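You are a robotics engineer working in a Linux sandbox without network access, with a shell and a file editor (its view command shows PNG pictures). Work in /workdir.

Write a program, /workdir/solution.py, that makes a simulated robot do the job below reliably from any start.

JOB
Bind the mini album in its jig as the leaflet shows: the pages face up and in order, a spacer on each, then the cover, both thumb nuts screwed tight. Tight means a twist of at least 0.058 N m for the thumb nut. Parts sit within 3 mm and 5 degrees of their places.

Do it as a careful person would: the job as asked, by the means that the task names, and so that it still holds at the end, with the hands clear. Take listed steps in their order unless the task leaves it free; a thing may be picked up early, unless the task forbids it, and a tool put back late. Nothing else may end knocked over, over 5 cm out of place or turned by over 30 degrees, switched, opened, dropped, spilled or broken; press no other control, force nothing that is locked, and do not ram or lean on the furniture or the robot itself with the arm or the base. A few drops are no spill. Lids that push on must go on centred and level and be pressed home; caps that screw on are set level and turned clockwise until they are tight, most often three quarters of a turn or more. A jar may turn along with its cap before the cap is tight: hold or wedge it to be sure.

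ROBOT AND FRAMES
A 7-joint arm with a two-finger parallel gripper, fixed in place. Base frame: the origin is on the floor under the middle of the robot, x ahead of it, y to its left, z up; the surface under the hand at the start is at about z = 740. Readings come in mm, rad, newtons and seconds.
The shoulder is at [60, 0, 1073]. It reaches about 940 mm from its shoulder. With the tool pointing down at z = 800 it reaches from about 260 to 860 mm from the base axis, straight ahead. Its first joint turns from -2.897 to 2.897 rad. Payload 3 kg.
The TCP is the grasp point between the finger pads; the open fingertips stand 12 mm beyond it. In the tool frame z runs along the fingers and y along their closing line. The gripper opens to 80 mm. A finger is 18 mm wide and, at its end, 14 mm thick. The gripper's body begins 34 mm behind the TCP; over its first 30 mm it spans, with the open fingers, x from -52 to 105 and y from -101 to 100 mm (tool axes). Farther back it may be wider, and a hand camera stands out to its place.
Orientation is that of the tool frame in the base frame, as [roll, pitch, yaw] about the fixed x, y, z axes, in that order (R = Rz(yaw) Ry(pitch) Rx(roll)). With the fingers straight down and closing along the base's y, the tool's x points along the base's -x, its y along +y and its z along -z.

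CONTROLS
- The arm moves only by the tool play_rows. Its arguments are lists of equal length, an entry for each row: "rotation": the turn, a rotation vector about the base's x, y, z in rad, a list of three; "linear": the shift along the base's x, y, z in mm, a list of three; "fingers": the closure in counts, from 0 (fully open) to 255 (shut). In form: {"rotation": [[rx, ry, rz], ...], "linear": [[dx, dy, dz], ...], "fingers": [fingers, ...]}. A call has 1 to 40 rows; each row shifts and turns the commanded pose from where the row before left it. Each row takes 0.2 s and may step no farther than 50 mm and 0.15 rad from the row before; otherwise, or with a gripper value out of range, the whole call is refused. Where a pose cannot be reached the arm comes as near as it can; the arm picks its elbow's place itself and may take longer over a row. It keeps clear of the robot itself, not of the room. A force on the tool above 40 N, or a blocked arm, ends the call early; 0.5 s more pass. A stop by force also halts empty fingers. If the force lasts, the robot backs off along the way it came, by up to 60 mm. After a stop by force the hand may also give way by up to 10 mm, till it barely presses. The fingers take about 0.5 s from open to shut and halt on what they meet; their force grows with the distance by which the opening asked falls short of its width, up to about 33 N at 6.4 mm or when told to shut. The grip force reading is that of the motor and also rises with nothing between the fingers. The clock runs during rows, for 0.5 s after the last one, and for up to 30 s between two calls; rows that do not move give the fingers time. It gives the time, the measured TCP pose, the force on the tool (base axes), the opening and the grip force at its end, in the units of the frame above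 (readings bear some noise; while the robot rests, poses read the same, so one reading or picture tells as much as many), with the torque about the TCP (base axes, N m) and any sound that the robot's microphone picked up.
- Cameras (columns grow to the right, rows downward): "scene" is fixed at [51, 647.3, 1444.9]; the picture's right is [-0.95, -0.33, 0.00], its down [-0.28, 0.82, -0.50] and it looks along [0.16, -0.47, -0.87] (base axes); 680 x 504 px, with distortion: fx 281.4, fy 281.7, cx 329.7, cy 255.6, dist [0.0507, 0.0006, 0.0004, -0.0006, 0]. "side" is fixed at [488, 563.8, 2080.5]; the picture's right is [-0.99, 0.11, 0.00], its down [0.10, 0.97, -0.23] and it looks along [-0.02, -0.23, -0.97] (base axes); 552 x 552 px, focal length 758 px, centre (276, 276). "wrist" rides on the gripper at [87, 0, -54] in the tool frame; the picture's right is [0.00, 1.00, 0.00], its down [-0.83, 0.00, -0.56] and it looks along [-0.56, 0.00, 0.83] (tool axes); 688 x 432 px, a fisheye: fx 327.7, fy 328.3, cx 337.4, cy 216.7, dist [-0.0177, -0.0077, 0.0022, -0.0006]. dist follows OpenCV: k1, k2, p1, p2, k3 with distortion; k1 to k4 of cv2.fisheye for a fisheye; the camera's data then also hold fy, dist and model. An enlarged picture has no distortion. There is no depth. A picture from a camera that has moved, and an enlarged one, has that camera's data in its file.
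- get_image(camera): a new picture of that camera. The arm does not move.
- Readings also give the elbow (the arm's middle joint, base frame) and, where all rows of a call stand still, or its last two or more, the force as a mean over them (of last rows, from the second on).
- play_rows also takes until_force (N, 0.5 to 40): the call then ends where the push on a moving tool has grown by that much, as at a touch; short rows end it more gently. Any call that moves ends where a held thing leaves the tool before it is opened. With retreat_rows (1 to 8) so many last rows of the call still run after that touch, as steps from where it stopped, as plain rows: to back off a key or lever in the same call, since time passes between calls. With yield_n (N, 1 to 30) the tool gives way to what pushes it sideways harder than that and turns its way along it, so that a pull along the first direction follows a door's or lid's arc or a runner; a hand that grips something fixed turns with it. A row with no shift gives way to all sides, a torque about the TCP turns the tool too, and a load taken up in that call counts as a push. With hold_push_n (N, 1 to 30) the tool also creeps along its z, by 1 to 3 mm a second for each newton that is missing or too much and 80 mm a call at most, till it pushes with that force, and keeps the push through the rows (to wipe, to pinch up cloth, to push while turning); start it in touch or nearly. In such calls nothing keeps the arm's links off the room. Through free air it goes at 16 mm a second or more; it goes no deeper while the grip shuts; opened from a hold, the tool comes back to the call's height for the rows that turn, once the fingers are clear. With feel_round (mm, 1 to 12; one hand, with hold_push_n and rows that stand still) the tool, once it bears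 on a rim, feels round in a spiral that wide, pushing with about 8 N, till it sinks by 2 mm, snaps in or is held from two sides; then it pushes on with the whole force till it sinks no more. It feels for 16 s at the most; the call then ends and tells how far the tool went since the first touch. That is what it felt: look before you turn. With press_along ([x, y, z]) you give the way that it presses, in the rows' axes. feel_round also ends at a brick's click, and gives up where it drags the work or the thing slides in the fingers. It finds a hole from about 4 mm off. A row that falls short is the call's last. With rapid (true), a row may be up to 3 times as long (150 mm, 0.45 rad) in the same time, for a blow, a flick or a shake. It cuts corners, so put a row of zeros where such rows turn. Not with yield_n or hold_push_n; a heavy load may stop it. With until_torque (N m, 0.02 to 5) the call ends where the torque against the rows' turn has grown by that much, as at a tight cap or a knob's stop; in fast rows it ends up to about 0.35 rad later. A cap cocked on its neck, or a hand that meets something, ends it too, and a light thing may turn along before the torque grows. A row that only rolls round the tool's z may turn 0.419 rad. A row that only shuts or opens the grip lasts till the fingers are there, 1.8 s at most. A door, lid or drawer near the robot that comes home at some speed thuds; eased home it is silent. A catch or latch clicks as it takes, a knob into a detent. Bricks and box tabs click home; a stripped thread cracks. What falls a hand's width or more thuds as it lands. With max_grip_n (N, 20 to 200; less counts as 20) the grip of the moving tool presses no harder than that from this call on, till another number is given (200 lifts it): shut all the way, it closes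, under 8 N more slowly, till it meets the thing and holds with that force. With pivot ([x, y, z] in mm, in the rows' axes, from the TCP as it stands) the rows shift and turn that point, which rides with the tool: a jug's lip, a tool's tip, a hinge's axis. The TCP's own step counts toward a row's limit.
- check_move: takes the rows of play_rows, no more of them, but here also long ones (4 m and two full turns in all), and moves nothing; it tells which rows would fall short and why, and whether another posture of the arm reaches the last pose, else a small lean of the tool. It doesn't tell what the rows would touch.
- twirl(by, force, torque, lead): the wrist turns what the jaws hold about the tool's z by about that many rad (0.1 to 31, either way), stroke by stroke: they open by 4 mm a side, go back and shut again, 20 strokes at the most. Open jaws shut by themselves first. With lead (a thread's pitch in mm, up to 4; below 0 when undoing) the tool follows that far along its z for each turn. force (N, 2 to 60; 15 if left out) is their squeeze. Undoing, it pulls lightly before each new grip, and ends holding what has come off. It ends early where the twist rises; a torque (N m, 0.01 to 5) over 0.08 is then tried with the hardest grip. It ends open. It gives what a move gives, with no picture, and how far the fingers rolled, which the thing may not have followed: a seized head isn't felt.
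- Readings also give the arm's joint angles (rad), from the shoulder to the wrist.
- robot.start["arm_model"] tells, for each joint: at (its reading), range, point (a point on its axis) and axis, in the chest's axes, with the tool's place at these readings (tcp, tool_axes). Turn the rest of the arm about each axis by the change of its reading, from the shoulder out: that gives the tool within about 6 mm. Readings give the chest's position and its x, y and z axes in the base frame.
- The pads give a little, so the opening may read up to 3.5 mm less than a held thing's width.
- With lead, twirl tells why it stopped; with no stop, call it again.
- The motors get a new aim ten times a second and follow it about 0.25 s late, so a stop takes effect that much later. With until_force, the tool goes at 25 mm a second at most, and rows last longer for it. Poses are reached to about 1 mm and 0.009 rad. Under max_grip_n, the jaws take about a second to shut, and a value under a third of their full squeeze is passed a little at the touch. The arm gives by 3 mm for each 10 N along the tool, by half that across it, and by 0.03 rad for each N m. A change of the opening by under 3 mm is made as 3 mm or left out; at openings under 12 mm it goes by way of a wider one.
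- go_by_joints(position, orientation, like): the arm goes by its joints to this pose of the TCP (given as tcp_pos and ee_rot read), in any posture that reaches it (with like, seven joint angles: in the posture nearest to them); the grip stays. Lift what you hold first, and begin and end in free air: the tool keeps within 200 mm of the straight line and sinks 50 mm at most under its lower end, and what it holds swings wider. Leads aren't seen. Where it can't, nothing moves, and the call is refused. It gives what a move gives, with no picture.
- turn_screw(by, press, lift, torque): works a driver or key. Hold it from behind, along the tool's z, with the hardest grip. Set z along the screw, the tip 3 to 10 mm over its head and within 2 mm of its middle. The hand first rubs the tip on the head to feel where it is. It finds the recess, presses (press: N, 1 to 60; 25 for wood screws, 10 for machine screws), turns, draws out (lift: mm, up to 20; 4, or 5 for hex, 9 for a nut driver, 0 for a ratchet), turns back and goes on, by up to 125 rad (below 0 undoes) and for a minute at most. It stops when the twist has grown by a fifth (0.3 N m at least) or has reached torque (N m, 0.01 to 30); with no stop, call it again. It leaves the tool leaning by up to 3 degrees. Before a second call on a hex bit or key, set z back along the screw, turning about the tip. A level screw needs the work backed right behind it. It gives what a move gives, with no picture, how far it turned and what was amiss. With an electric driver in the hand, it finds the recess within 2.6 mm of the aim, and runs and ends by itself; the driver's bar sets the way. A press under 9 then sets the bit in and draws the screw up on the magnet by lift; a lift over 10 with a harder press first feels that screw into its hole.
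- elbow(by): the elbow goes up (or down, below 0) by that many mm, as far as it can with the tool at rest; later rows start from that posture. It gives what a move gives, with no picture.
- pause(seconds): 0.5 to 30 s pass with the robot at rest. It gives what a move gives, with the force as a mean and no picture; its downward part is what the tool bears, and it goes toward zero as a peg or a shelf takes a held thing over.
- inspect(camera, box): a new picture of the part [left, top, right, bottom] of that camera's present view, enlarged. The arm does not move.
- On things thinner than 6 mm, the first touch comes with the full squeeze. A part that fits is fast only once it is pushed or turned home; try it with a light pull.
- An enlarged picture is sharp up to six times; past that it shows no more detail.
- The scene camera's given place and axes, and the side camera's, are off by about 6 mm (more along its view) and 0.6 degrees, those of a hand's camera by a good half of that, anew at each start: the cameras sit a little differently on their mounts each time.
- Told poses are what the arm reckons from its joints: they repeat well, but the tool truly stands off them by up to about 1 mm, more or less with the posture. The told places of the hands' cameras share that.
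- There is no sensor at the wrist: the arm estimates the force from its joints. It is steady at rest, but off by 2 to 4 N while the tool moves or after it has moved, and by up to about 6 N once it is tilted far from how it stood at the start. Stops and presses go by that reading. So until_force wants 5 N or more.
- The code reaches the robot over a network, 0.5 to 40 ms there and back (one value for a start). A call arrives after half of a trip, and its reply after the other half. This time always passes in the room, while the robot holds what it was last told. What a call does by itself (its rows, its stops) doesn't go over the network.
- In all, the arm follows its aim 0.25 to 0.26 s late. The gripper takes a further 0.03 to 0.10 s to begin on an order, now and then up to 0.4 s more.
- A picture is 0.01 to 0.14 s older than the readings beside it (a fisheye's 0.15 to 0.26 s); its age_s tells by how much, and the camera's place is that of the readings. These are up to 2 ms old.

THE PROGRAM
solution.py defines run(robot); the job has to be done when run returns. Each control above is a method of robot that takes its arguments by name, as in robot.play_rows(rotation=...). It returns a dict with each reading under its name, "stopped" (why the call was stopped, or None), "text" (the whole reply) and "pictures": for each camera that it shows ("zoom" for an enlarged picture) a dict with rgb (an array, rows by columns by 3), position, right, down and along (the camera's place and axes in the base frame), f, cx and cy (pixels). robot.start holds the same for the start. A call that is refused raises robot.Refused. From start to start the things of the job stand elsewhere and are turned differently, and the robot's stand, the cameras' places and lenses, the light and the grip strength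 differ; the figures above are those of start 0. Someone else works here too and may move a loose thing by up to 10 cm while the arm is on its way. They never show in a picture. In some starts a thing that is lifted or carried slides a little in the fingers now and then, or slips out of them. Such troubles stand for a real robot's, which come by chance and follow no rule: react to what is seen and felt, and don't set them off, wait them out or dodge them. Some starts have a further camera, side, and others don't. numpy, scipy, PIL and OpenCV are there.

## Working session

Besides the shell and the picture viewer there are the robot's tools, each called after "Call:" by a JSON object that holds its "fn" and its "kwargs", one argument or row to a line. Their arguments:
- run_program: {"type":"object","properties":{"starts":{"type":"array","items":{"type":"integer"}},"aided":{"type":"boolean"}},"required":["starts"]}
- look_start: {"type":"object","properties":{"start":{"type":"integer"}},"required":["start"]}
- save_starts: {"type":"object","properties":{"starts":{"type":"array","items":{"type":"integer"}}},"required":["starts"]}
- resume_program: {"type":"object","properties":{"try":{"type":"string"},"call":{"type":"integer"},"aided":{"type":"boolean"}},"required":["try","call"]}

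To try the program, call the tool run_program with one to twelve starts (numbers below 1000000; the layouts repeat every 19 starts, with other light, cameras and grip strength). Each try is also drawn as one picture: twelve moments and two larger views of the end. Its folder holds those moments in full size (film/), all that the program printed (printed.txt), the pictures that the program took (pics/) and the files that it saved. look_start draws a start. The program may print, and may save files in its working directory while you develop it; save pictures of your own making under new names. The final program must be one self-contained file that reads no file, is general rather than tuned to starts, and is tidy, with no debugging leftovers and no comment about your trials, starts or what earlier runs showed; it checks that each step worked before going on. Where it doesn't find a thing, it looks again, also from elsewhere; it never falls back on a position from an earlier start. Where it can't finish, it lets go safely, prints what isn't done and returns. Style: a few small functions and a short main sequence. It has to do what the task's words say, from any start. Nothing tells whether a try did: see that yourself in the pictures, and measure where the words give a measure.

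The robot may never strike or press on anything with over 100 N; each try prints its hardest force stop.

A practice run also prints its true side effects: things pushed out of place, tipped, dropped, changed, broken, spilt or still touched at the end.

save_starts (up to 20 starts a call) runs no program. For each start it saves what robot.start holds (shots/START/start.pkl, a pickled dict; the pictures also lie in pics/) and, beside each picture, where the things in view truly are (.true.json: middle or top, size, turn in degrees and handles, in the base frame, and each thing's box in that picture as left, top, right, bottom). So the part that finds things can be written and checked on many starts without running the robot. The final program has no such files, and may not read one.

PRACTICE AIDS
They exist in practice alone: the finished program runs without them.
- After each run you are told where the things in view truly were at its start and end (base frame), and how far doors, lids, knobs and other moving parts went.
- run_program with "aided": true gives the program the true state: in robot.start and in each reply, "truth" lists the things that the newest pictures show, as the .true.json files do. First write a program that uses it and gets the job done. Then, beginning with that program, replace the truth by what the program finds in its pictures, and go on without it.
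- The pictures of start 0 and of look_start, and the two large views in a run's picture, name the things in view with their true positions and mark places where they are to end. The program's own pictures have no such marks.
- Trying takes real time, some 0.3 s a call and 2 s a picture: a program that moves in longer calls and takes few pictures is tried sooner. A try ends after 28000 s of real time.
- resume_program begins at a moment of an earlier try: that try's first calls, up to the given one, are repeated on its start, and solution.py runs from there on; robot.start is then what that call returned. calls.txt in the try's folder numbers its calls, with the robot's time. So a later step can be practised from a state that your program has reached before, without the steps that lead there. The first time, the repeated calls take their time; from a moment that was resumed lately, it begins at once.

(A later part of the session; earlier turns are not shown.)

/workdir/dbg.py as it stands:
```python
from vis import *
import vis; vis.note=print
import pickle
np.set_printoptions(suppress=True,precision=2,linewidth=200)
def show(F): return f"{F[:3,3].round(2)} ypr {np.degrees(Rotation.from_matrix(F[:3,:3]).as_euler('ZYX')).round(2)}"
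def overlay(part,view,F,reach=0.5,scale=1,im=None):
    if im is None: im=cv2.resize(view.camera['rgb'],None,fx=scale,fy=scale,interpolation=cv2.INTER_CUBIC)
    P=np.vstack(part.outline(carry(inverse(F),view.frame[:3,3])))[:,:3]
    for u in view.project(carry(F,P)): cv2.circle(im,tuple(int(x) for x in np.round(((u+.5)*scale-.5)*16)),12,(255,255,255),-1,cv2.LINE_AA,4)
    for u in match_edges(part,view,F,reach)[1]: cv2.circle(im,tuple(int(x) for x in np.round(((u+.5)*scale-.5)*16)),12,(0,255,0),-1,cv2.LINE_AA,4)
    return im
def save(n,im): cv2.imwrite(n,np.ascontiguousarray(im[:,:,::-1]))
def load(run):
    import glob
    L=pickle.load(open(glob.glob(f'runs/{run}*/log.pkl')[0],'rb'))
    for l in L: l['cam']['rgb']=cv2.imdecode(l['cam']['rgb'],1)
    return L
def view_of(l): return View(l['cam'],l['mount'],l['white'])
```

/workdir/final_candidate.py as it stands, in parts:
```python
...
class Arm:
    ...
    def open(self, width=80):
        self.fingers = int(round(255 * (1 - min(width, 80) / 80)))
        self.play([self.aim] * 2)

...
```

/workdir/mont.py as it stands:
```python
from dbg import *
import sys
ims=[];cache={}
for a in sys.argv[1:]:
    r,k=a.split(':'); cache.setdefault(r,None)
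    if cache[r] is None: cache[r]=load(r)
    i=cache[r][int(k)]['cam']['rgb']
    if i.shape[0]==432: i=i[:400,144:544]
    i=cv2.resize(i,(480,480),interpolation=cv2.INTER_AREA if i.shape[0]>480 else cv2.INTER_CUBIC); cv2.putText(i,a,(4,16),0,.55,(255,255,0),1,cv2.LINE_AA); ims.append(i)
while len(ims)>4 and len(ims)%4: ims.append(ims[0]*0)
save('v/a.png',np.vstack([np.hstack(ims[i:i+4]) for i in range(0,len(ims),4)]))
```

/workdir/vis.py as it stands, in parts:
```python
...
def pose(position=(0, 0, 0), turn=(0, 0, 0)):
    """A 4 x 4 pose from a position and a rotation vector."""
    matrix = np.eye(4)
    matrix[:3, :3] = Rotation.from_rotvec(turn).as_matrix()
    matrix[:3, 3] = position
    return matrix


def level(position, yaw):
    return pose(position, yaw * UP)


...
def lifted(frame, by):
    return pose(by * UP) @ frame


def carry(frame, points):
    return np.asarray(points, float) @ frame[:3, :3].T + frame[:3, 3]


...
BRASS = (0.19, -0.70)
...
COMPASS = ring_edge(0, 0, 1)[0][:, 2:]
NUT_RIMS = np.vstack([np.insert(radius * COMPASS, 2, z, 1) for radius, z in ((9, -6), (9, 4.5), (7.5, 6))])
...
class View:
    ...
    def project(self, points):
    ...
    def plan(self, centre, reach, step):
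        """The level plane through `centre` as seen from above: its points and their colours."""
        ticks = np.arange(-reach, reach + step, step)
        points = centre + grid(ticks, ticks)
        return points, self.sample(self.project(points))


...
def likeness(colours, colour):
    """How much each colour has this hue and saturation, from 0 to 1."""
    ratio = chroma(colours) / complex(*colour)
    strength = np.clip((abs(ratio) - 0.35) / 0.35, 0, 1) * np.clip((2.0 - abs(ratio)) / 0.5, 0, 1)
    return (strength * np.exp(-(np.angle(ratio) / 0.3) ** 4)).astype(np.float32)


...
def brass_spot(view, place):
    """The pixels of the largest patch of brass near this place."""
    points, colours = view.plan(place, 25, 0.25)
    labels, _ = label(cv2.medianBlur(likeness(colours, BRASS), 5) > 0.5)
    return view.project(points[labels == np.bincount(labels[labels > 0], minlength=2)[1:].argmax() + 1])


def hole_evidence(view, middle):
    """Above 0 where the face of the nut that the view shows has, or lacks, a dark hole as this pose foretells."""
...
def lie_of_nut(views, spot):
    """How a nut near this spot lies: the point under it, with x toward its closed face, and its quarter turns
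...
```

```bash
cd /workdir; for s in 224 225 231; do echo == $s; sed -n '/STACKED/,$p' runs/050_start$s/notes.txt | grep -v "twirl\|seen\|hold \|at grip\|   lie" | sed -e 's/the force on the tool changed.*po[se]* /F /' | cut -c1-130; done
```

```text
== 224
[86] STACKED 507.9
[88] close thumb nut 0.98 [ 105.61 -350.02  750.28] ypr [-90.   0.  -0.]
[90] STAGED lie 0 0 (0, '[-0.5   0.09  0.  ] ypr [ 0.  0. -0.]')
[92] STAGED lie 1 180 (1, '[ 2.91 -1.33  0.  ] ypr [-179.25    0.      0.  ]')
[94] STAGED lie 1 301 (1, '[3.97 3.15 0.  ] ypr [-137.6    0.     0. ]')
[96] STAGED lie 1 317 (1, '[ 0.27 -0.2   0.  ] ypr [-40.45   0.     0.  ]')
[98] STAGED lie 2 0 (2, '[ 1.04 -0.24  0.  ] ypr [ 0.  0. -0.]')
[98] STOP stopped in row 9: F [106.0, -350.6, 758.2] [-2.0, -1.5, 1.0] 16.5 675.2
[98] LEFT 2 [ 105.61 -350.02  750.28] ypr [-90.   0.  -0.]
[100] close thumb nut 1.0 [ 105.77 -351.03  750.68] ypr [-90.  -0.  -0.]
[102] LIE 2 [-1.   -0.41  0.  ] ypr [ 0.  0. -0.]
[104] LIE 1 [ 2.8   0.54 -0.  ] ypr [0.73 0.   0.  ]
[106] LIE 0 [ 0.88  0.04 -0.  ] ypr [ 0.  0. -0.]
[107] close thumb nut 0.94 [ 286.04 -447.91  801.76] ypr [-134.45    0.04   -0.07]
[108] nut in hand [0.2  0.48 0.08] 0.56
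[108] on tip [-0.6  0.7  0.8] [-0.8, -2.6, 2.0] [0. 0.]
[109] PLACED thumb nut [-0.28  0.    1.42] ypr [-0. -0. -0.] [0.92, 0.92] 972.0
[111] close thumb nut 0.75 [ 306.41 -540.06  750.39] ypr [-45.  -0.  -0.]
[111] STOP stopped in row 9: F [286.6, -447.7, 808.2] [-1.0, -1.6, 0.8] 16.8 994.0
[113] STAGED lie 0 0 (0, '[-0.22  0.09  0.  ] ypr [ 0.  0. -0.]')
[115] STAGED lie 1 180 (1, '[ 2.35 -5.52  0.  ] ypr [-179.73    0.      0.  ]')
[117] STAGED lie 1 265 (1, '[ 0.11 -0.56  0.  ] ypr [-94.16   0.     0.  ]')
[119] STAGED lie 1 253 (1, '[ 0.82 -0.11 -0.  ] ypr [-105.29    0.      0.  ]')
[119] LEFT 1 [ 306.41 -540.06  750.39] ypr [-45.  -0.  -0.]
[121] close thumb nut 0.88 [ 308.76 -542.71  750.49] ypr [-45.   0.  -0.]
[123] LIE 1 [-3.12 -0.21  0.  ] ypr [-179.02    0.      0.  ]
[125] LIE 0 [ 0.19 -0.35  0.  ] ypr [ 0.  0. -0.]
[126] close thumb nut 0.96 [ 286.21 -447.29  801.78] ypr [-134.45    0.04   -0.07]
[127] nut in hand [ 0.43  0.24 -0.18] 0.62
[127] on tip [-0.5  0.2  0.5] [0.3, -0.9, 0.8] [0. 0.]
[128] PLACED thumb nut [-0.58  0.   -0.07] ypr [ 0. -0. -0.] [0.94, 0.94] 1386.4
[129] PLACED thumb nut [-0.43  0.    1.  ] ypr [-0. -0. -0.] [0.94, 0.94] 1425.7
[130] PLACED thumb nut [-0.87  0.    0.16] ypr [-0. -0. -0.] [0.94, 0.94] 1463.2
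[130] DONE 1463.2
== 225
[87] STACKED 485.3
[89] close thumb nut 0.77 [734.05 383.05 750.36] ypr [-180.    0.   -0.]
[91] STAGED lie 0 0 (0, '[ 0.14 -0.4   0.  ] ypr [ 0.  0. -0.]')
[93] STAGED lie 1 180 (1, '[ 3.62 -6.32  0.  ] ypr [-179.28    0.      0.  ]')
[95] STAGED lie 1 239 (1, '[-0.44 -0.44  0.  ] ypr [-117.31    0.      0.  ]')
[97] STAGED lie 1 241 (1, '[ 0.37 -0.48  0.  ] ypr [-118.06    0.      0.  ]')
[97] LEFT 1 [734.05 383.05 750.36] ypr [-180.    0.   -0.]
[99] close thumb nut 0.96 [638.39 456.68 750.36] ypr [30. -0.  0.]
[99] GRASP FAILED 0.0
[101] close thumb nut 0.94 [671.15 396.97 750.36] ypr [45. -0.  0.]
[103] LIE 0 [-0.21 -0.21  0.  ] ypr [ 0.  0. -0.]
[104] close thumb nut 0.83 [624.93 322.03 802.66] ypr [-45.01  -0.03  -0.05]
[105] nut in hand [-0.21 -0.24  0.03] 0.58
[105] on tip [-0.2  0.3  1. ] [1.2, 1.2, 3.4] [0. 0.]
[106] PLACED thumb nut [-0.06  0.    0.55] ypr [-0. -0. -0.] [1.0, 1.0] 887.7
[108] close thumb nut 0.77 [729.95 383.33 750.55] ypr [-180.    0.   -0.]
[108] STOP stopped in row 10: F [625.3, 321.5, 808.3] [1.3, 0.0, 1.4] 17.1 916.6
[110] STAGED lie 0 0 (1, '[-3.94 -0.02  0.  ] ypr [-179.3    0.     0. ]')
[112] STAGED lie 1 180 (2, '[0.55 0.27 0.  ] ypr [ 0.  0. -0.]')
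[114] STAGED lie 1 208 (2, '[-0.78 -0.12  0.  ] ypr [ 0.  0. -0.]')
[116] STAGED lie 1 317 (2, '[-0.45  0.26  0.  ] ypr [ 0.  0. -0.]')
[118] STAGED lie 2 0 (1, '[ 3.51 -0.24  0.  ] ypr [0.74 0.   0.  ]')
[118] STOP stopped in row 9: F [729.1, 383.7, 757.7] [-0.9, -0.1, 2.7] 17.1 1065.9
[118] LEFT 2 [729.95 383.33 750.55] ypr [-180.    0.   -0.]
[120] close thumb nut 0.48 [733.18 391.04 750.51] ypr [30. -0.  0.]
[122] LIE 1 [-3.52 -0.09  0.  ] ypr [150.21   0.     0.  ]
[124] LIE 0 [ 0.94 -0.23  0.  ] ypr [ 0.  0. -0.]
[125] close thumb nut 0.92 [625.63 320.48 802.65] ypr [-45.01  -0.03  -0.05]
[126] nut in hand [ 0.07 -0.44 -0.25] 0.63
[126] on tip [-0.2  0.1  0.1] [0.7, 0.1, 2.6] [0. 0.]
[127] PLACED thumb nut [-0.34  0.    0.23] ypr [ 0. -0. -0.] [1.0, 1.0] 1336.0
[128] PLACED thumb nut [0.   0.   0.52] ypr [-0.  0. -0.] [1.0, 1.0] 1371.3
[128] DONE 1371.3
== 231
[89] STACKED 531.2
[91] close thumb nut 0.35 [229.5  585.58 750.49] ypr [90. -0. -0.]
[93] STAGED lie 0 0 (0, '[ 0.67 -0.64  0.  ] ypr [-0.  0.  0.]')
[93] STOP , approached as far as the arm can: row 1 (row 1: the arm would meet the robot's body; sho [205.4, 520.0, 810.7] [-0.9, 
[95] STAGED lie 1 180 (1, '[ 2.67 -3.   -0.  ] ypr [-179.42    0.      0.  ]')
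[97] STAGED lie 1 308 (1, '[-4.41 -3.77  0.  ] ypr [-53.09   0.     0.  ]')
[99] STAGED lie 1 272 (1, '[-2.29 -0.03 -0.  ] ypr [-89.65   0.     0.  ]')
[99] STOP stopped in row 10: F [230.0, 585.7, 757.7] [-0.2, 0.5, 0.9] 16.8 674.5
[99] LEFT 1 [229.5  585.58 750.49] ypr [90. -0. -0.]
[101] close thumb nut 0.46 [229.83 588.44 750.51] ypr [90.  0. -0.]
[103] LIE 1 [-3.02 -0.86  0.  ] ypr [-178.13    0.      0.  ]
[103] STOP , approached as far as the arm can: row 1 (row 1: the arm would meet the robot's body; sho [202.2, 519.4, 813.5] [-1.9,
[105] LIE 0 [ 0.52 -0.5   0.  ] ypr [-0.  0.  0.]
[106] close thumb nut 0.9 [212.85 519.46 801.99] ypr [ 0.09  0.01 -0.1 ]
[107] nut in hand [-0.03  0.52  0.25] 0.62
[107] on tip [-0.1 -0.   0.6] [0.0, -1.9, 1.3] [0. 0.]
[108] PLACED thumb nut [ 0.07 -0.   -0.56] ypr [0. 0. 0.] [1.0, 1.0] 938.8
[111] close thumb nut 0.94 [105.04 447.07 750.33] ypr [90.  0.  0.]
[111] STOP stopped in row 7: the held thing left the tool; the commanded pose is now the measured one [105.3, 446.9, 828.0] [0.7, 
[114] close thumb nut 0.98 [104.25 451.52 750.33] ypr [90.  0.  0.]
[114] STOP stopped in row 10: F [212.6, 519.6, 808.0] [-0.2, -1.4, 1.0] 17.1 981.9
[116] LIE 0 [-0.03 -0.39 -0.  ] ypr [-0.  0.  0.]
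[117] close thumb nut 0.92 [212.63 519.31 802.03] ypr [ 0.09  0.01 -0.1 ]
[118] nut in hand [ 0.39  0.13 -0.34] 0.65
[118] on tip [0.1 0.2 0.3] [-0.1, -1.7, 0.4] [0. 0.]
[119] PLACED thumb nut [ 0.06  0.   -0.26] ypr [-0. -0. -0.] [1.0, 1.0] 1180.1
[120] PLACED thumb nut [ 0.04  0.   -0.5 ] ypr [ 0. -0. -0.] [1.0, 1.0] 1225.1
[121] PLACED thumb nut [0.34 0.   0.03] ypr [-0. -0. -0.] [1.0, 1.0] 1262.2
[121] DONE 1262.2
```

```bash
cd /workdir; cat > lsum.py <<'EOF'
import sys,re,glob
for d in sorted(glob.glob(f'runs/{sys.argv[1]}_*')):
    rows=[];out=[]
    for l in open(d+'/notes.txt'):
        m=re.match(r'\[(\d+)\]\s+lie (\d) \[(.*)\] (\S+) (\S+)',l)
        if m:
            x=[float(v) for v in m[3].split()]
            rows.append((float(m[4])-5*float(m[5]),int(m[2]),x[2],float(m[4]),float(m[5])))
            if len(rows)==6:
                rows.sort(); b=rows[0]
                import math
                o=next(r for r in rows if r[1]!=b[1] or (b[1]==1 and math.cos(r[2]-b[2])<0.9))
                out.append(f"{m[1]}:q{b[1]} e{b[3]:.1f} h{b[4]:.2f} m{o[0]-b[0]:.1f}"); rows=[]
    print(d[-3:],' | '.join(out))
EOF
python lsum.py 050; python mont.py 050_start224:93 050_start224:94 050_start224:101 050_start224:102 050_start225:120 050_start225:121 050_start225:122 050_start231:91
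```

```text
224 90:q0 e1.2 h0.48 m6.2 | 92:q1 e1.5 h0.20 m1.7 | 94:q1 e2.1 h0.23 m1.0 | 96:q1 e1.7 h0.26 m0.5 | 98:q2 e1.1 h0.48 m4.0 | 102:q2 e0.8 h0.48 m3.9 | 104:q1 e1.4 h0.17 m1.5 | 106:q0 e1.2 h0.48 m6.0 | 113:q0 e1.1 h0.47 m5.5 | 115:q1 e1.5 h0.19 m1.7 | 117:q1 e1.4 h0.18 m2.0 | 119:q1 e1.2 h0.21 m2.1 | 123:q1 e1.5 h0.16 m1.5 | 125:q0 e1.0 h0.48 m6.0
225 91:q0 e1.3 h0.48 m4.9 | 93:q1 e1.9 h0.19 m0.9 | 95:q1 e1.5 h0.24 m1.6 | 97:q1 e1.6 h0.24 m1.4 | 103:q0 e1.3 h0.48 m5.2 | 110:q1 e1.7 h0.14 m1.4 | 112:q2 e0.8 h0.48 m3.7 | 114:q2 e0.7 h0.48 m3.7 | 116:q2 e0.7 h0.48 m4.0 | 118:q1 e1.4 h0.18 m1.5 | 122:q1 e1.5 h0.25 m0.8 | 124:q0 e1.0 h0.47 m4.7
231 93:q0 e1.4 h0.48 m4.8 | 95:q1 e1.7 h0.19 m1.3 | 97:q1 e1.9 h0.24 m1.4 | 99:q1 e1.6 h0.19 m1.9 | 103:q1 e1.9 h0.15 m0.6 | 105:q0 e1.3 h0.48 m4.9 | 116:q0 e1.2 h0.48 m4.7
```

View /workdir/v/a.png

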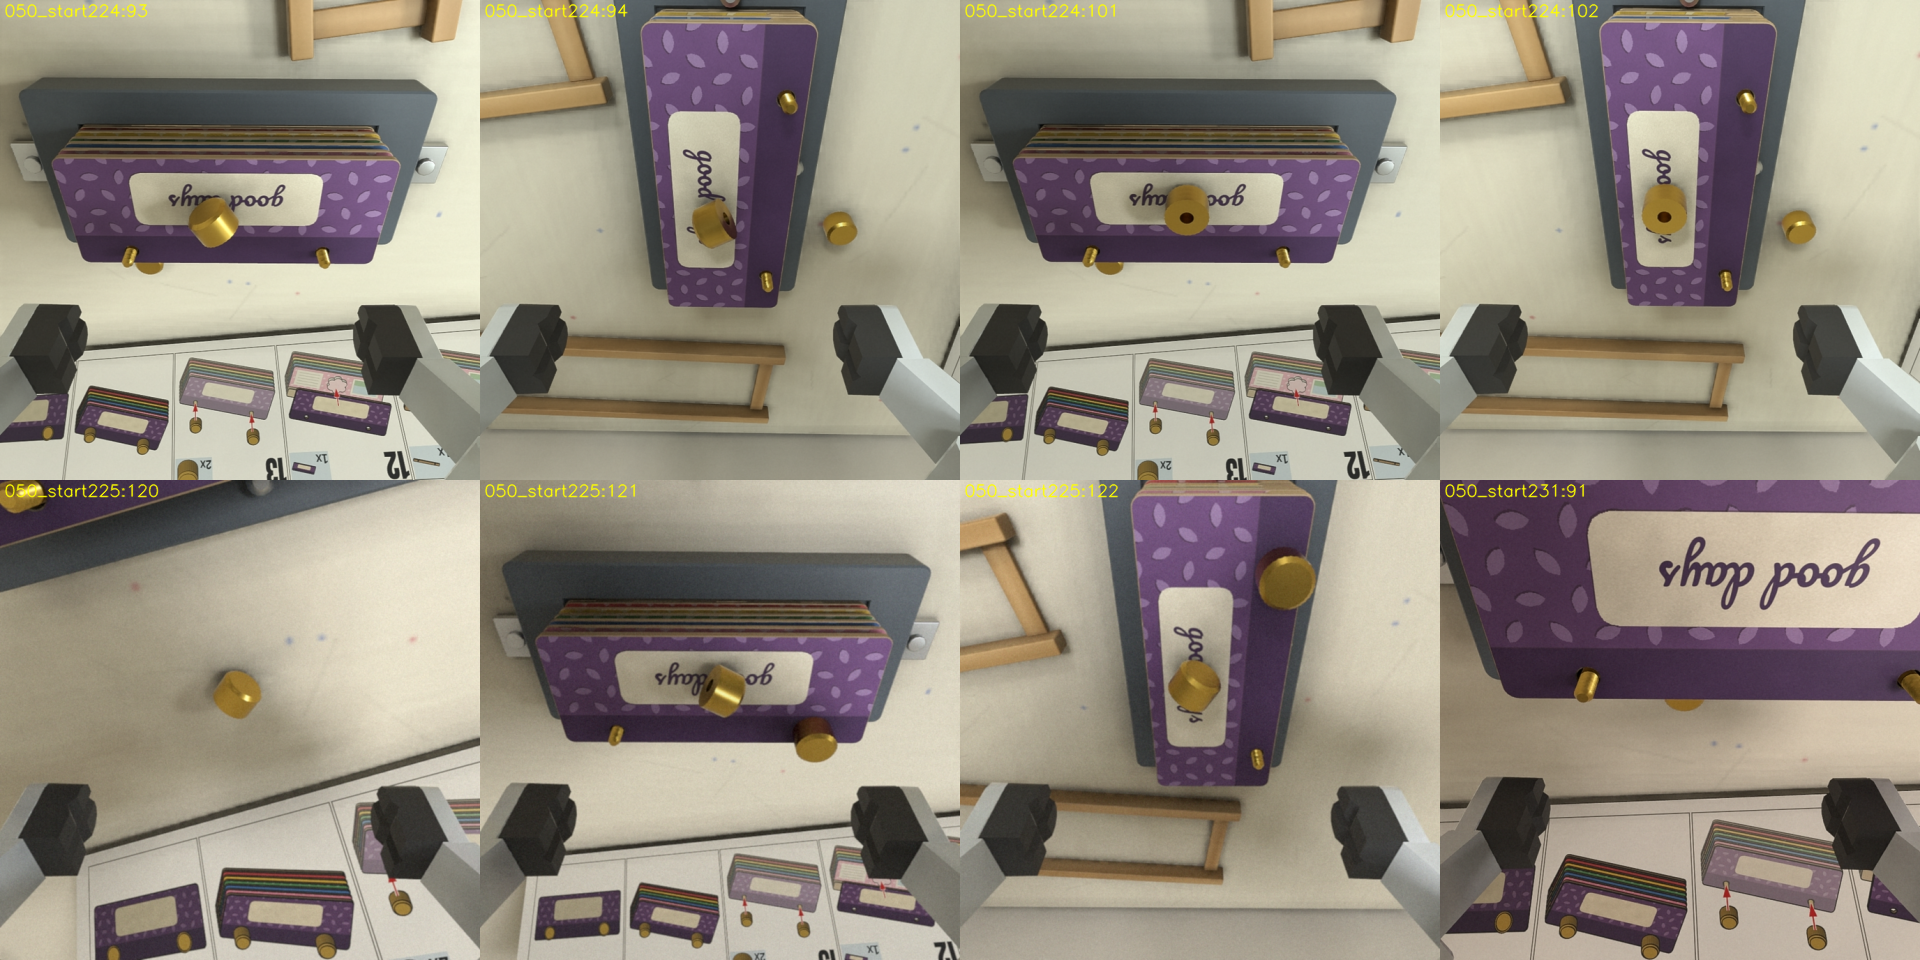

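```bash
cd /workdir; grep -h "^\[\(96\|94\)\] *lie" runs/050_start224/notes.txt; grep -h "^\[103\] *lie" runs/050_start231/notes.txt; cat > t47.py <<'EOF'
import sys,re,glob,math
cases=[]
for d in sorted(sum((glob.glob(f'runs/{r}_*') for r in sys.argv[1:]),[])):
    rows=[]
    for l in open(d+'/notes.txt'):
        m=re.match(r'\[(\d+)\]\s+lie (\d) \[(.*)\] (\S+) (\S+)',l)
        if m:
            x=[float(v) for v in m[3].split()]
            rows.append((int(m[2]),x[2],float(m[4]),float(m[5])))
            if len(rows)==6: cases.append((d[-3:]+':'+m[1],rows)); rows=[]
for name,f in dict(w5=lambda e,h:e-5*h,w2=lambda e,h:e-2*h,w0=lambda e,h:e,c5=lambda e,h:e-5*min(h,0.1),c10=lambda e,h:e-10*min(h,0.1),c0=lambda e,h:e-10*min(h,0)).items():
    ms=[]
    for n,rows in cases:
        b=min(rows,key=lambda r:r[2]-5*min(r[3],0.1))
        same=lambda r:r[0]==b[0] and (b[0]!=1 or math.cos(r[1]-b[1])>0.9)
        o=min((r for r in rows if not same(r)),key=lambda r:f(r[2],r[3]))
        ms.append((round(f(o[2],o[3])-f(b[2],b[3]),2),n,b[0],o[0]))
    print(name,sorted(ms)[:5])
EOF
python t47.py 050
```

```text
[94]    lie 0 [5.53 4.59 1.87] 4.62 0.43
[94]    lie 2 [5.11 4.53 2.37] 3.53 -0.43
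[94]    lie 1 [4.79 3.84 0.73] 2.19 -0.28
[94]    lie 1 [4.32 4.02 2.  ] 1.66 -0.06
[94]    lie 1 [3.97 3.15 3.88] 2.12 0.23
[94]    lie 1 [ 3.97  3.15 -2.4 ] 2.12 0.23
[96]    lie 0 [ 0.8   0.61 -0.08] 4.23 0.45
[96]    lie 2 [ 0.38  0.47 -0.27] 3.27 -0.46
[96]    lie 1 [ 0.27 -0.2  -0.71] 1.74 0.26
[96]    lie 1 [-0.67  0.46  2.29] 1.87 -0.2
[96]    lie 1 [-0.67  0.46  2.29] 1.87 -0.2
[96]    lie 1 [-0.77 -0.54 -2.26] 1.97 0.21
[103]    lie 0 [-0.47 -0.28 -1.17] 3.8 0.41
[103]    lie 2 [-1.1  -0.43  0.37] 3.13 -0.44
[103]    lie 1 [-1.97 -0.88 -0.01] 1.98 -0.13
[103]    lie 1 [-2.29 -0.34  1.77] 3.72 -0.15
[103]    lie 1 [-3.02 -0.86  3.17] 1.95 0.15
[103]    lie 1 [-2.05 -1.49 -1.37] 3.75 0.14
w5 [(0.48, '224:96', 1, 1), (0.55, '231:103', 1, 0), (0.82, '225:122', 1, 1), (0.94, '225:93', 1, 0), (0.99, '224:94', 1, 1)]
w2 [(0.12, '224:94', 1, 1), (0.33, '224:96', 1, 1), (0.59, '231:103', 1, 1), (0.63, '225:110', 1, 1), (0.69, '231:95', 1, 1)]
w0 [(-0.46, '224:94', 1, 1), (-0.29, '224:98', 2, 0), (-0.1, '225:97', 1, 1), (-0.05, '225:93', 1, 1), (-0.02, '225:122', 1, 1)]
c5 [(0.23, '224:96', 1, 1), (0.34, '224:94', 1, 1), (0.67, '225:122', 1, 1), (1.18, '231:103', 1, 1), (1.26, '231:95', 1, 1)]
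c10 [(0.23, '224:96', 1, 1), (0.67, '225:122', 1, 1), (1.14, '224:94', 1, 1), (1.68, '224:115', 1, 1), (1.76, '231:95', 1, 1)]
c0 [(0.14, '224:94', 1, 1), (0.23, '224:96', 1, 1), (0.67, '225:122', 1, 1), (0.93, '225:95', 1, 1), (1.13, '225:97', 1, 1)]
```

```bash
cd /workdir; cat > t48.py <<'EOF'
from dbg import *
import vis,sys,glob
vis.note=lambda *a:None
ims=[]
for run,ks in (('050_start224',(89,95,97)),('050_start225',(92,))):
    L=load(run)
    for k in ks:
        views=[view_of(L[k]),view_of(L[k+1])]; spot=L[k]['spot']
        foot,q=lie_of_nut(views,spot)
        mid=foot@pose((0,0,9 if q==1 else 6),(0,q*np.pi/2,0))
        for v in views:
            P=brass_spot(v,lifted(spot,7)[:3,3]); R=v.project(carry(mid,NUT_RIMS))
            print(run,k,q,len(P),((R@COMPASS.T).max(0)-(P@COMPASS.T).max(0)).round(0).astype(int))
            c=v.project(mid[:3,3]).astype(int); im=v.camera['rgb'][c[1]-60:c[1]+60,c[0]-60:c[0]+60]
            im=cv2.resize(im,None,fx=4,fy=4,interpolation=cv2.INTER_CUBIC)
            f=lambda p:np.int32((p-c+60.5)*4)
            cv2.polylines(im,[cv2.convexHull(f(P))],True,(0,255,0),1); cv2.polylines(im,[cv2.convexHull(f(R))],True,(255,0,0),1)
            ims.append(im)
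save('v/a.png',np.vstack([np.hstack(ims[i:i+4]) for i in (0,4)]))
EOF
python t48.py
```

```text
050_start224 89 0 5686 [1 1 2 3 2 2 2 2 2 2 1 0 0 1 0 0 0 0 0 0 0 1 1 3]
050_start224 89 0 5571 [ 0  0  1  1  1  1  2  2  2  2  2  2  2  3  2  1  0  0  0  0 -1 -1  0  1]
050_start224 95 1 5224 [2 1 1 1 1 1 2 2 1 2 2 1 0 0 0 0 0 0 2 2 2 3 2 2]
050_start224 95 1 5236 [ 6  7  5  3  3  2  2  2  2  3  3  2  2  2  2  1  1  0  0 -1 -1  0  0  3]
050_start224 97 2 5720 [ 2  1  2  2  2  2  2  2  1  1  0  0 -1  1  0 -1 -1 -1  0  0  0  1  1  3]
050_start224 97 2 5795 [ 0  0  0  0  1  1  1  2  2  2  2  1  1  3  2  1  0 -1 -1 -1 -1 -1  0  1]
050_start225 92 1 4130 [ 1  4  5  4  5  4  3  4  4  3  1  0 -1  0  1  2  2  2  2  3  3  2  3  3]
050_start225 92 1 6265 [ 1  3  2  1  1  1  1  1  1  1  1  1  1  1  1  1 -1 -1 -1  0  0  1  1  1]
```

View /workdir/v/a.png

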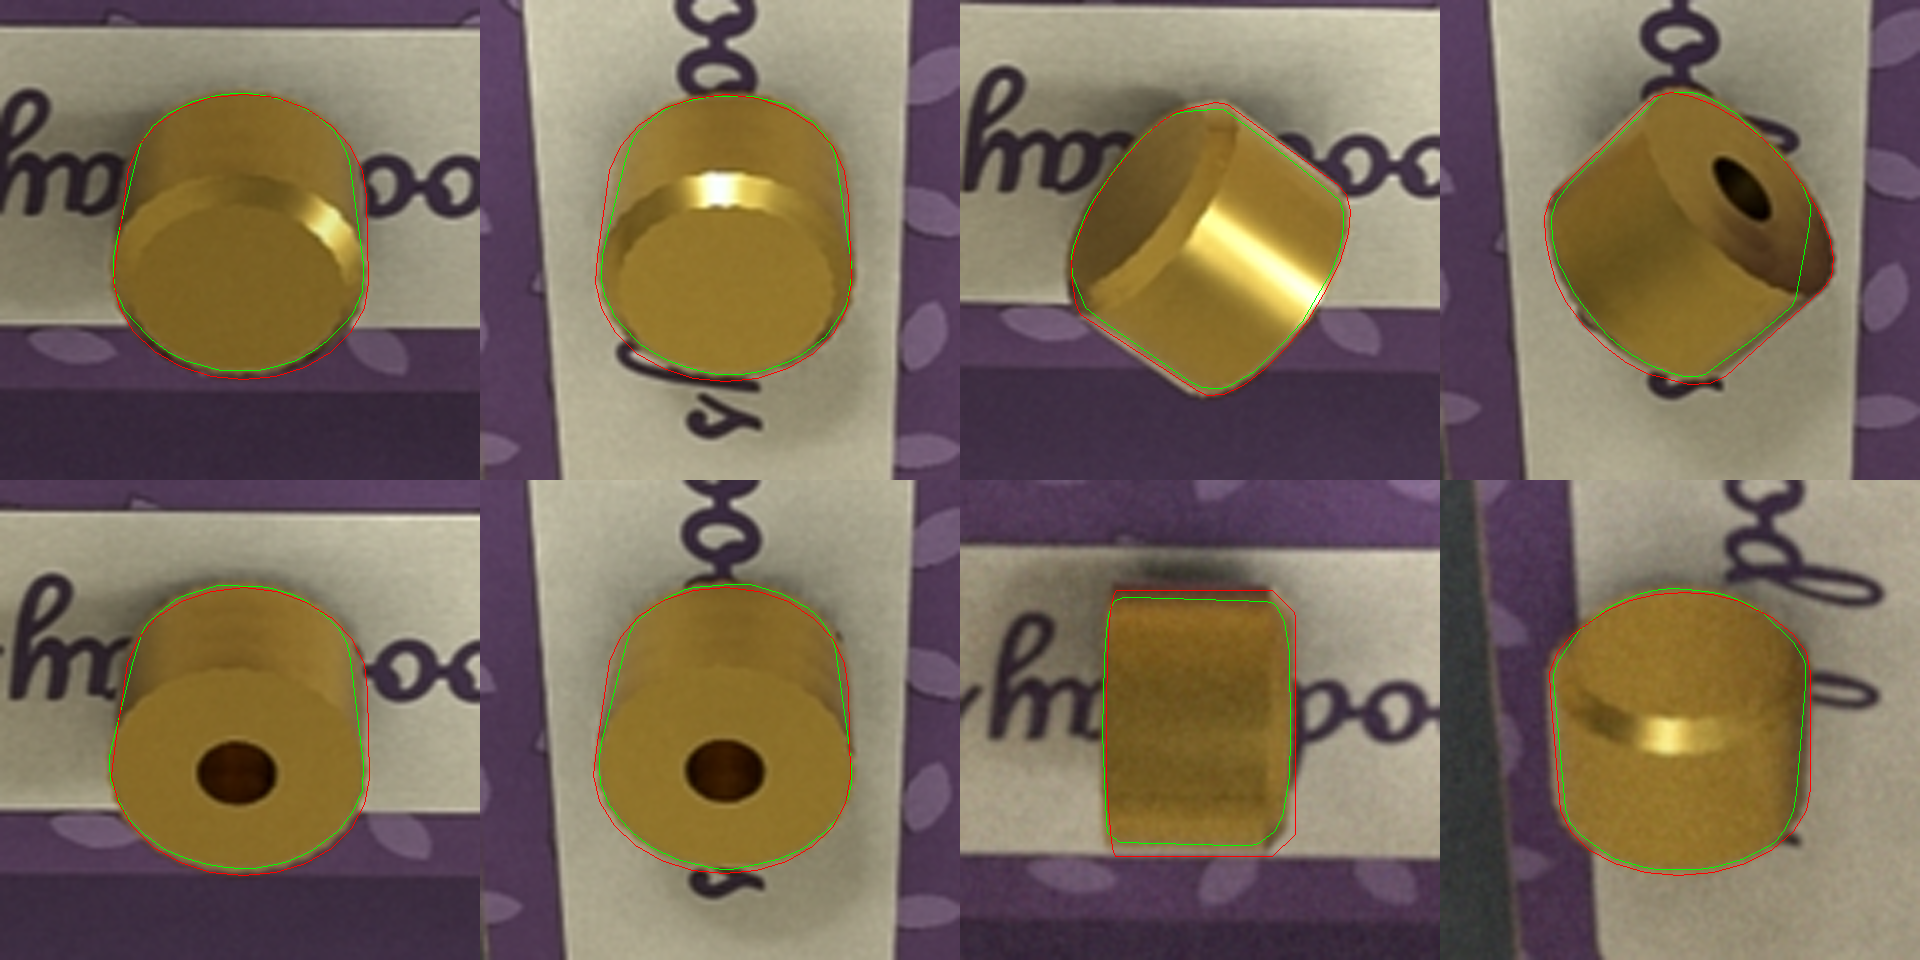

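```bash
cd /workdir; cat > t49.py <<'EOF'
from dbg import *
import vis,sys,glob,math
vis.note=lambda *a:None
cases=[]
for d in sorted(sum((glob.glob(f'runs/{r}_*') for r in sys.argv[1:]),[])):
    L=load(d[5:]); notes=open(d+'/notes.txt').read()
    import re
    spot=next(l['spot'] for l in L if 'spot' in l)
    for k in re.findall(r'\[(\d+)\] (?:LIE|STAGED)',notes):
        k=int(k); cases.append((d[-3:]+':%d'%k,[view_of(L[k-1]),view_of(L[k])],spot))
def patch(view,place,thr):
    points, colours = view.plan(place, 25, 0.25)
    labels, _ = label(cv2.medianBlur(likeness(colours, BRASS), 5) > thr)
    return (view.project(points[labels == np.bincount(labels[labels > 0], minlength=2)[1:].argmax() + 1])@COMPASS.T).max(0)
def cands(views,spot,thr,bias,w):
    P=[patch(v,lifted(spot,7)[:3,3],thr) for v in views]
    def errors(m):
        e=np.ravel([(v.project(carry(m,NUT_RIMS))@COMPASS.T).max(0)-p for v,p in zip(views,P)])-bias
        return np.minimum(e,w*e)
    out=[]
    for q,yaw in [(0, 0), (2, 0), (1, 0), (1, 1.6), (1, 3.1), (1, -1.6)]:
        t=pose((0, 0, 9 if q == 1 else 6), (0, q * np.pi / 2, 0))
        b=least_squares(lambda x: errors(spot @ level([*x[:2], 0], x[2]) @ t), (0, 0, yaw), loss="soft_l1")
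        foot=spot @ level([*b.x[:2], 0], b.x[2] * (q == 1))
        out.append((q,b.x[2],np.mean(abs(b.fun)),sum(hole_evidence(v,foot@t) for v in views)))
    return out
for thr,bias,w in [(0.5,0,1),(0.5,1,1),(0.5,1,2),(0.3,0.5,1),(0.3,0.5,2),(0.3,0,2)]:
    C=[(n,cands(v,s,thr,bias,w)) for n,v,s in cases]
    for name,f in dict(w3=lambda e,h:e-3*h,w5=lambda e,h:e-5*h,c10=lambda e,h:e-10*min(h,0.1)).items():
        ms=[]
        for n,rows in C:
            b=min(rows,key=lambda r:f(r[2],r[3]))
            same=lambda r:r[0]==b[0] and (b[0]!=1 or math.cos(r[1]-b[1])>0.9)
            o=min((r for r in rows if not same(r)),key=lambda r:f(r[2],r[3]))
            o2=min((r for r in rows if r[0]!=b[0]),key=lambda r:f(r[2],r[3]))
            ms.append((round(float(f(o[2],o[3])-f(b[2],b[3])),1),n,round(float(f(o2[2],o2[3])-f(b[2],b[3])),1)))
        print(thr,bias,w,name,[m[:2] for m in sorted(ms)[:4]],'class margin',sorted(m[2] for m in ms)[:3])
EOF
python t49.py 050
```

```text
0.5 0 1 w3 [(0.4, '224:94'), (0.4, '224:96'), (0.8, '225:122'), (0.9, '225:110')] class margin [1.1, 1.5, 1.7]
0.5 0 1 w5 [(0.5, '224:96'), (0.6, '231:103'), (0.8, '225:122'), (0.9, '225:93')] class margin [0.6, 0.9, 1.3]
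0.5 0 1 c10 [(0.2, '224:96'), (0.7, '225:122'), (1.1, '224:94'), (1.7, '224:115')] class margin [1.9, 2.1, 2.2]
0.5 1 1 w3 [(0.5, '224:96'), (0.6, '224:94'), (1.1, '225:110'), (1.1, '225:122')] class margin [1.6, 1.9, 2.1]
0.5 1 1 w5 [(0.5, '224:94'), (0.6, '224:96'), (1.1, '225:122'), (1.1, '231:103')] class margin [1.1, 1.6, 1.6]
0.5 1 1 c10 [(0.4, '224:96'), (0.7, '224:94'), (1.0, '225:122'), (2.1, '224:92')] class margin [2.3, 2.4, 2.5]
0.5 1 2 w3 [(0.7, '224:96'), (0.8, '224:94'), (1.2, '225:122'), (1.2, '225:93')] class margin [2.2, 2.4, 2.9]
0.5 1 2 w5 [(0.8, '224:94'), (0.8, '224:96'), (1.0, '231:95'), (1.6, '225:122')] class margin [1.0, 1.9, 2.6]
0.5 1 2 c10 [(0.4, '231:95'), (0.5, '224:96'), (0.9, '224:94'), (1.4, '225:122')] class margin [1.3, 3.2, 3.4]
0.3 0.5 1 w3 [(0.3, '224:94'), (0.4, '224:96'), (1.1, '224:123'), (1.1, '225:110')] class margin [1.6, 1.9, 2.1]
0.3 0.5 1 w5 [(0.5, '224:96'), (0.9, '224:94'), (1.1, '231:103'), (1.2, '225:122')] class margin [1.1, 1.6, 1.6]
0.3 0.5 1 c10 [(0.3, '224:96'), (1.0, '224:94'), (1.0, '225:122'), (2.0, '231:103')] class margin [2.3, 2.3, 2.6]
0.3 0.5 2 w3 [(0.4, '224:96'), (0.8, '224:94'), (1.1, '225:93'), (1.2, '224:123')] class margin [2.4, 2.6, 2.9]
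0.3 0.5 2 w5 [(0.5, '224:96'), (0.7, '224:94'), (1.7, '225:122'), (1.7, '231:103')] class margin [1.8, 2.5, 2.6]
0.3 0.5 2 c10 [(0.3, '224:96'), (0.9, '224:94'), (1.5, '225:122'), (2.6, '231:103')] class margin [3.1, 3.3, 3.8]
0.3 0 2 w3 [(0.4, '224:96'), (0.6, '224:94'), (1.0, '225:93'), (1.0, '231:103')] class margin [1.7, 1.9, 2.5]
0.3 0 2 w5 [(0.5, '224:94'), (0.5, '224:96'), (0.5, '231:95'), (1.4, '225:122')] class margin [0.6, 1.4, 1.9]
0.3 0 2 c10 [(0.1, '231:95'), (0.3, '224:96'), (0.7, '224:94'), (1.2, '225:122')] class margin [1.0, 2.7, 3.2]
```

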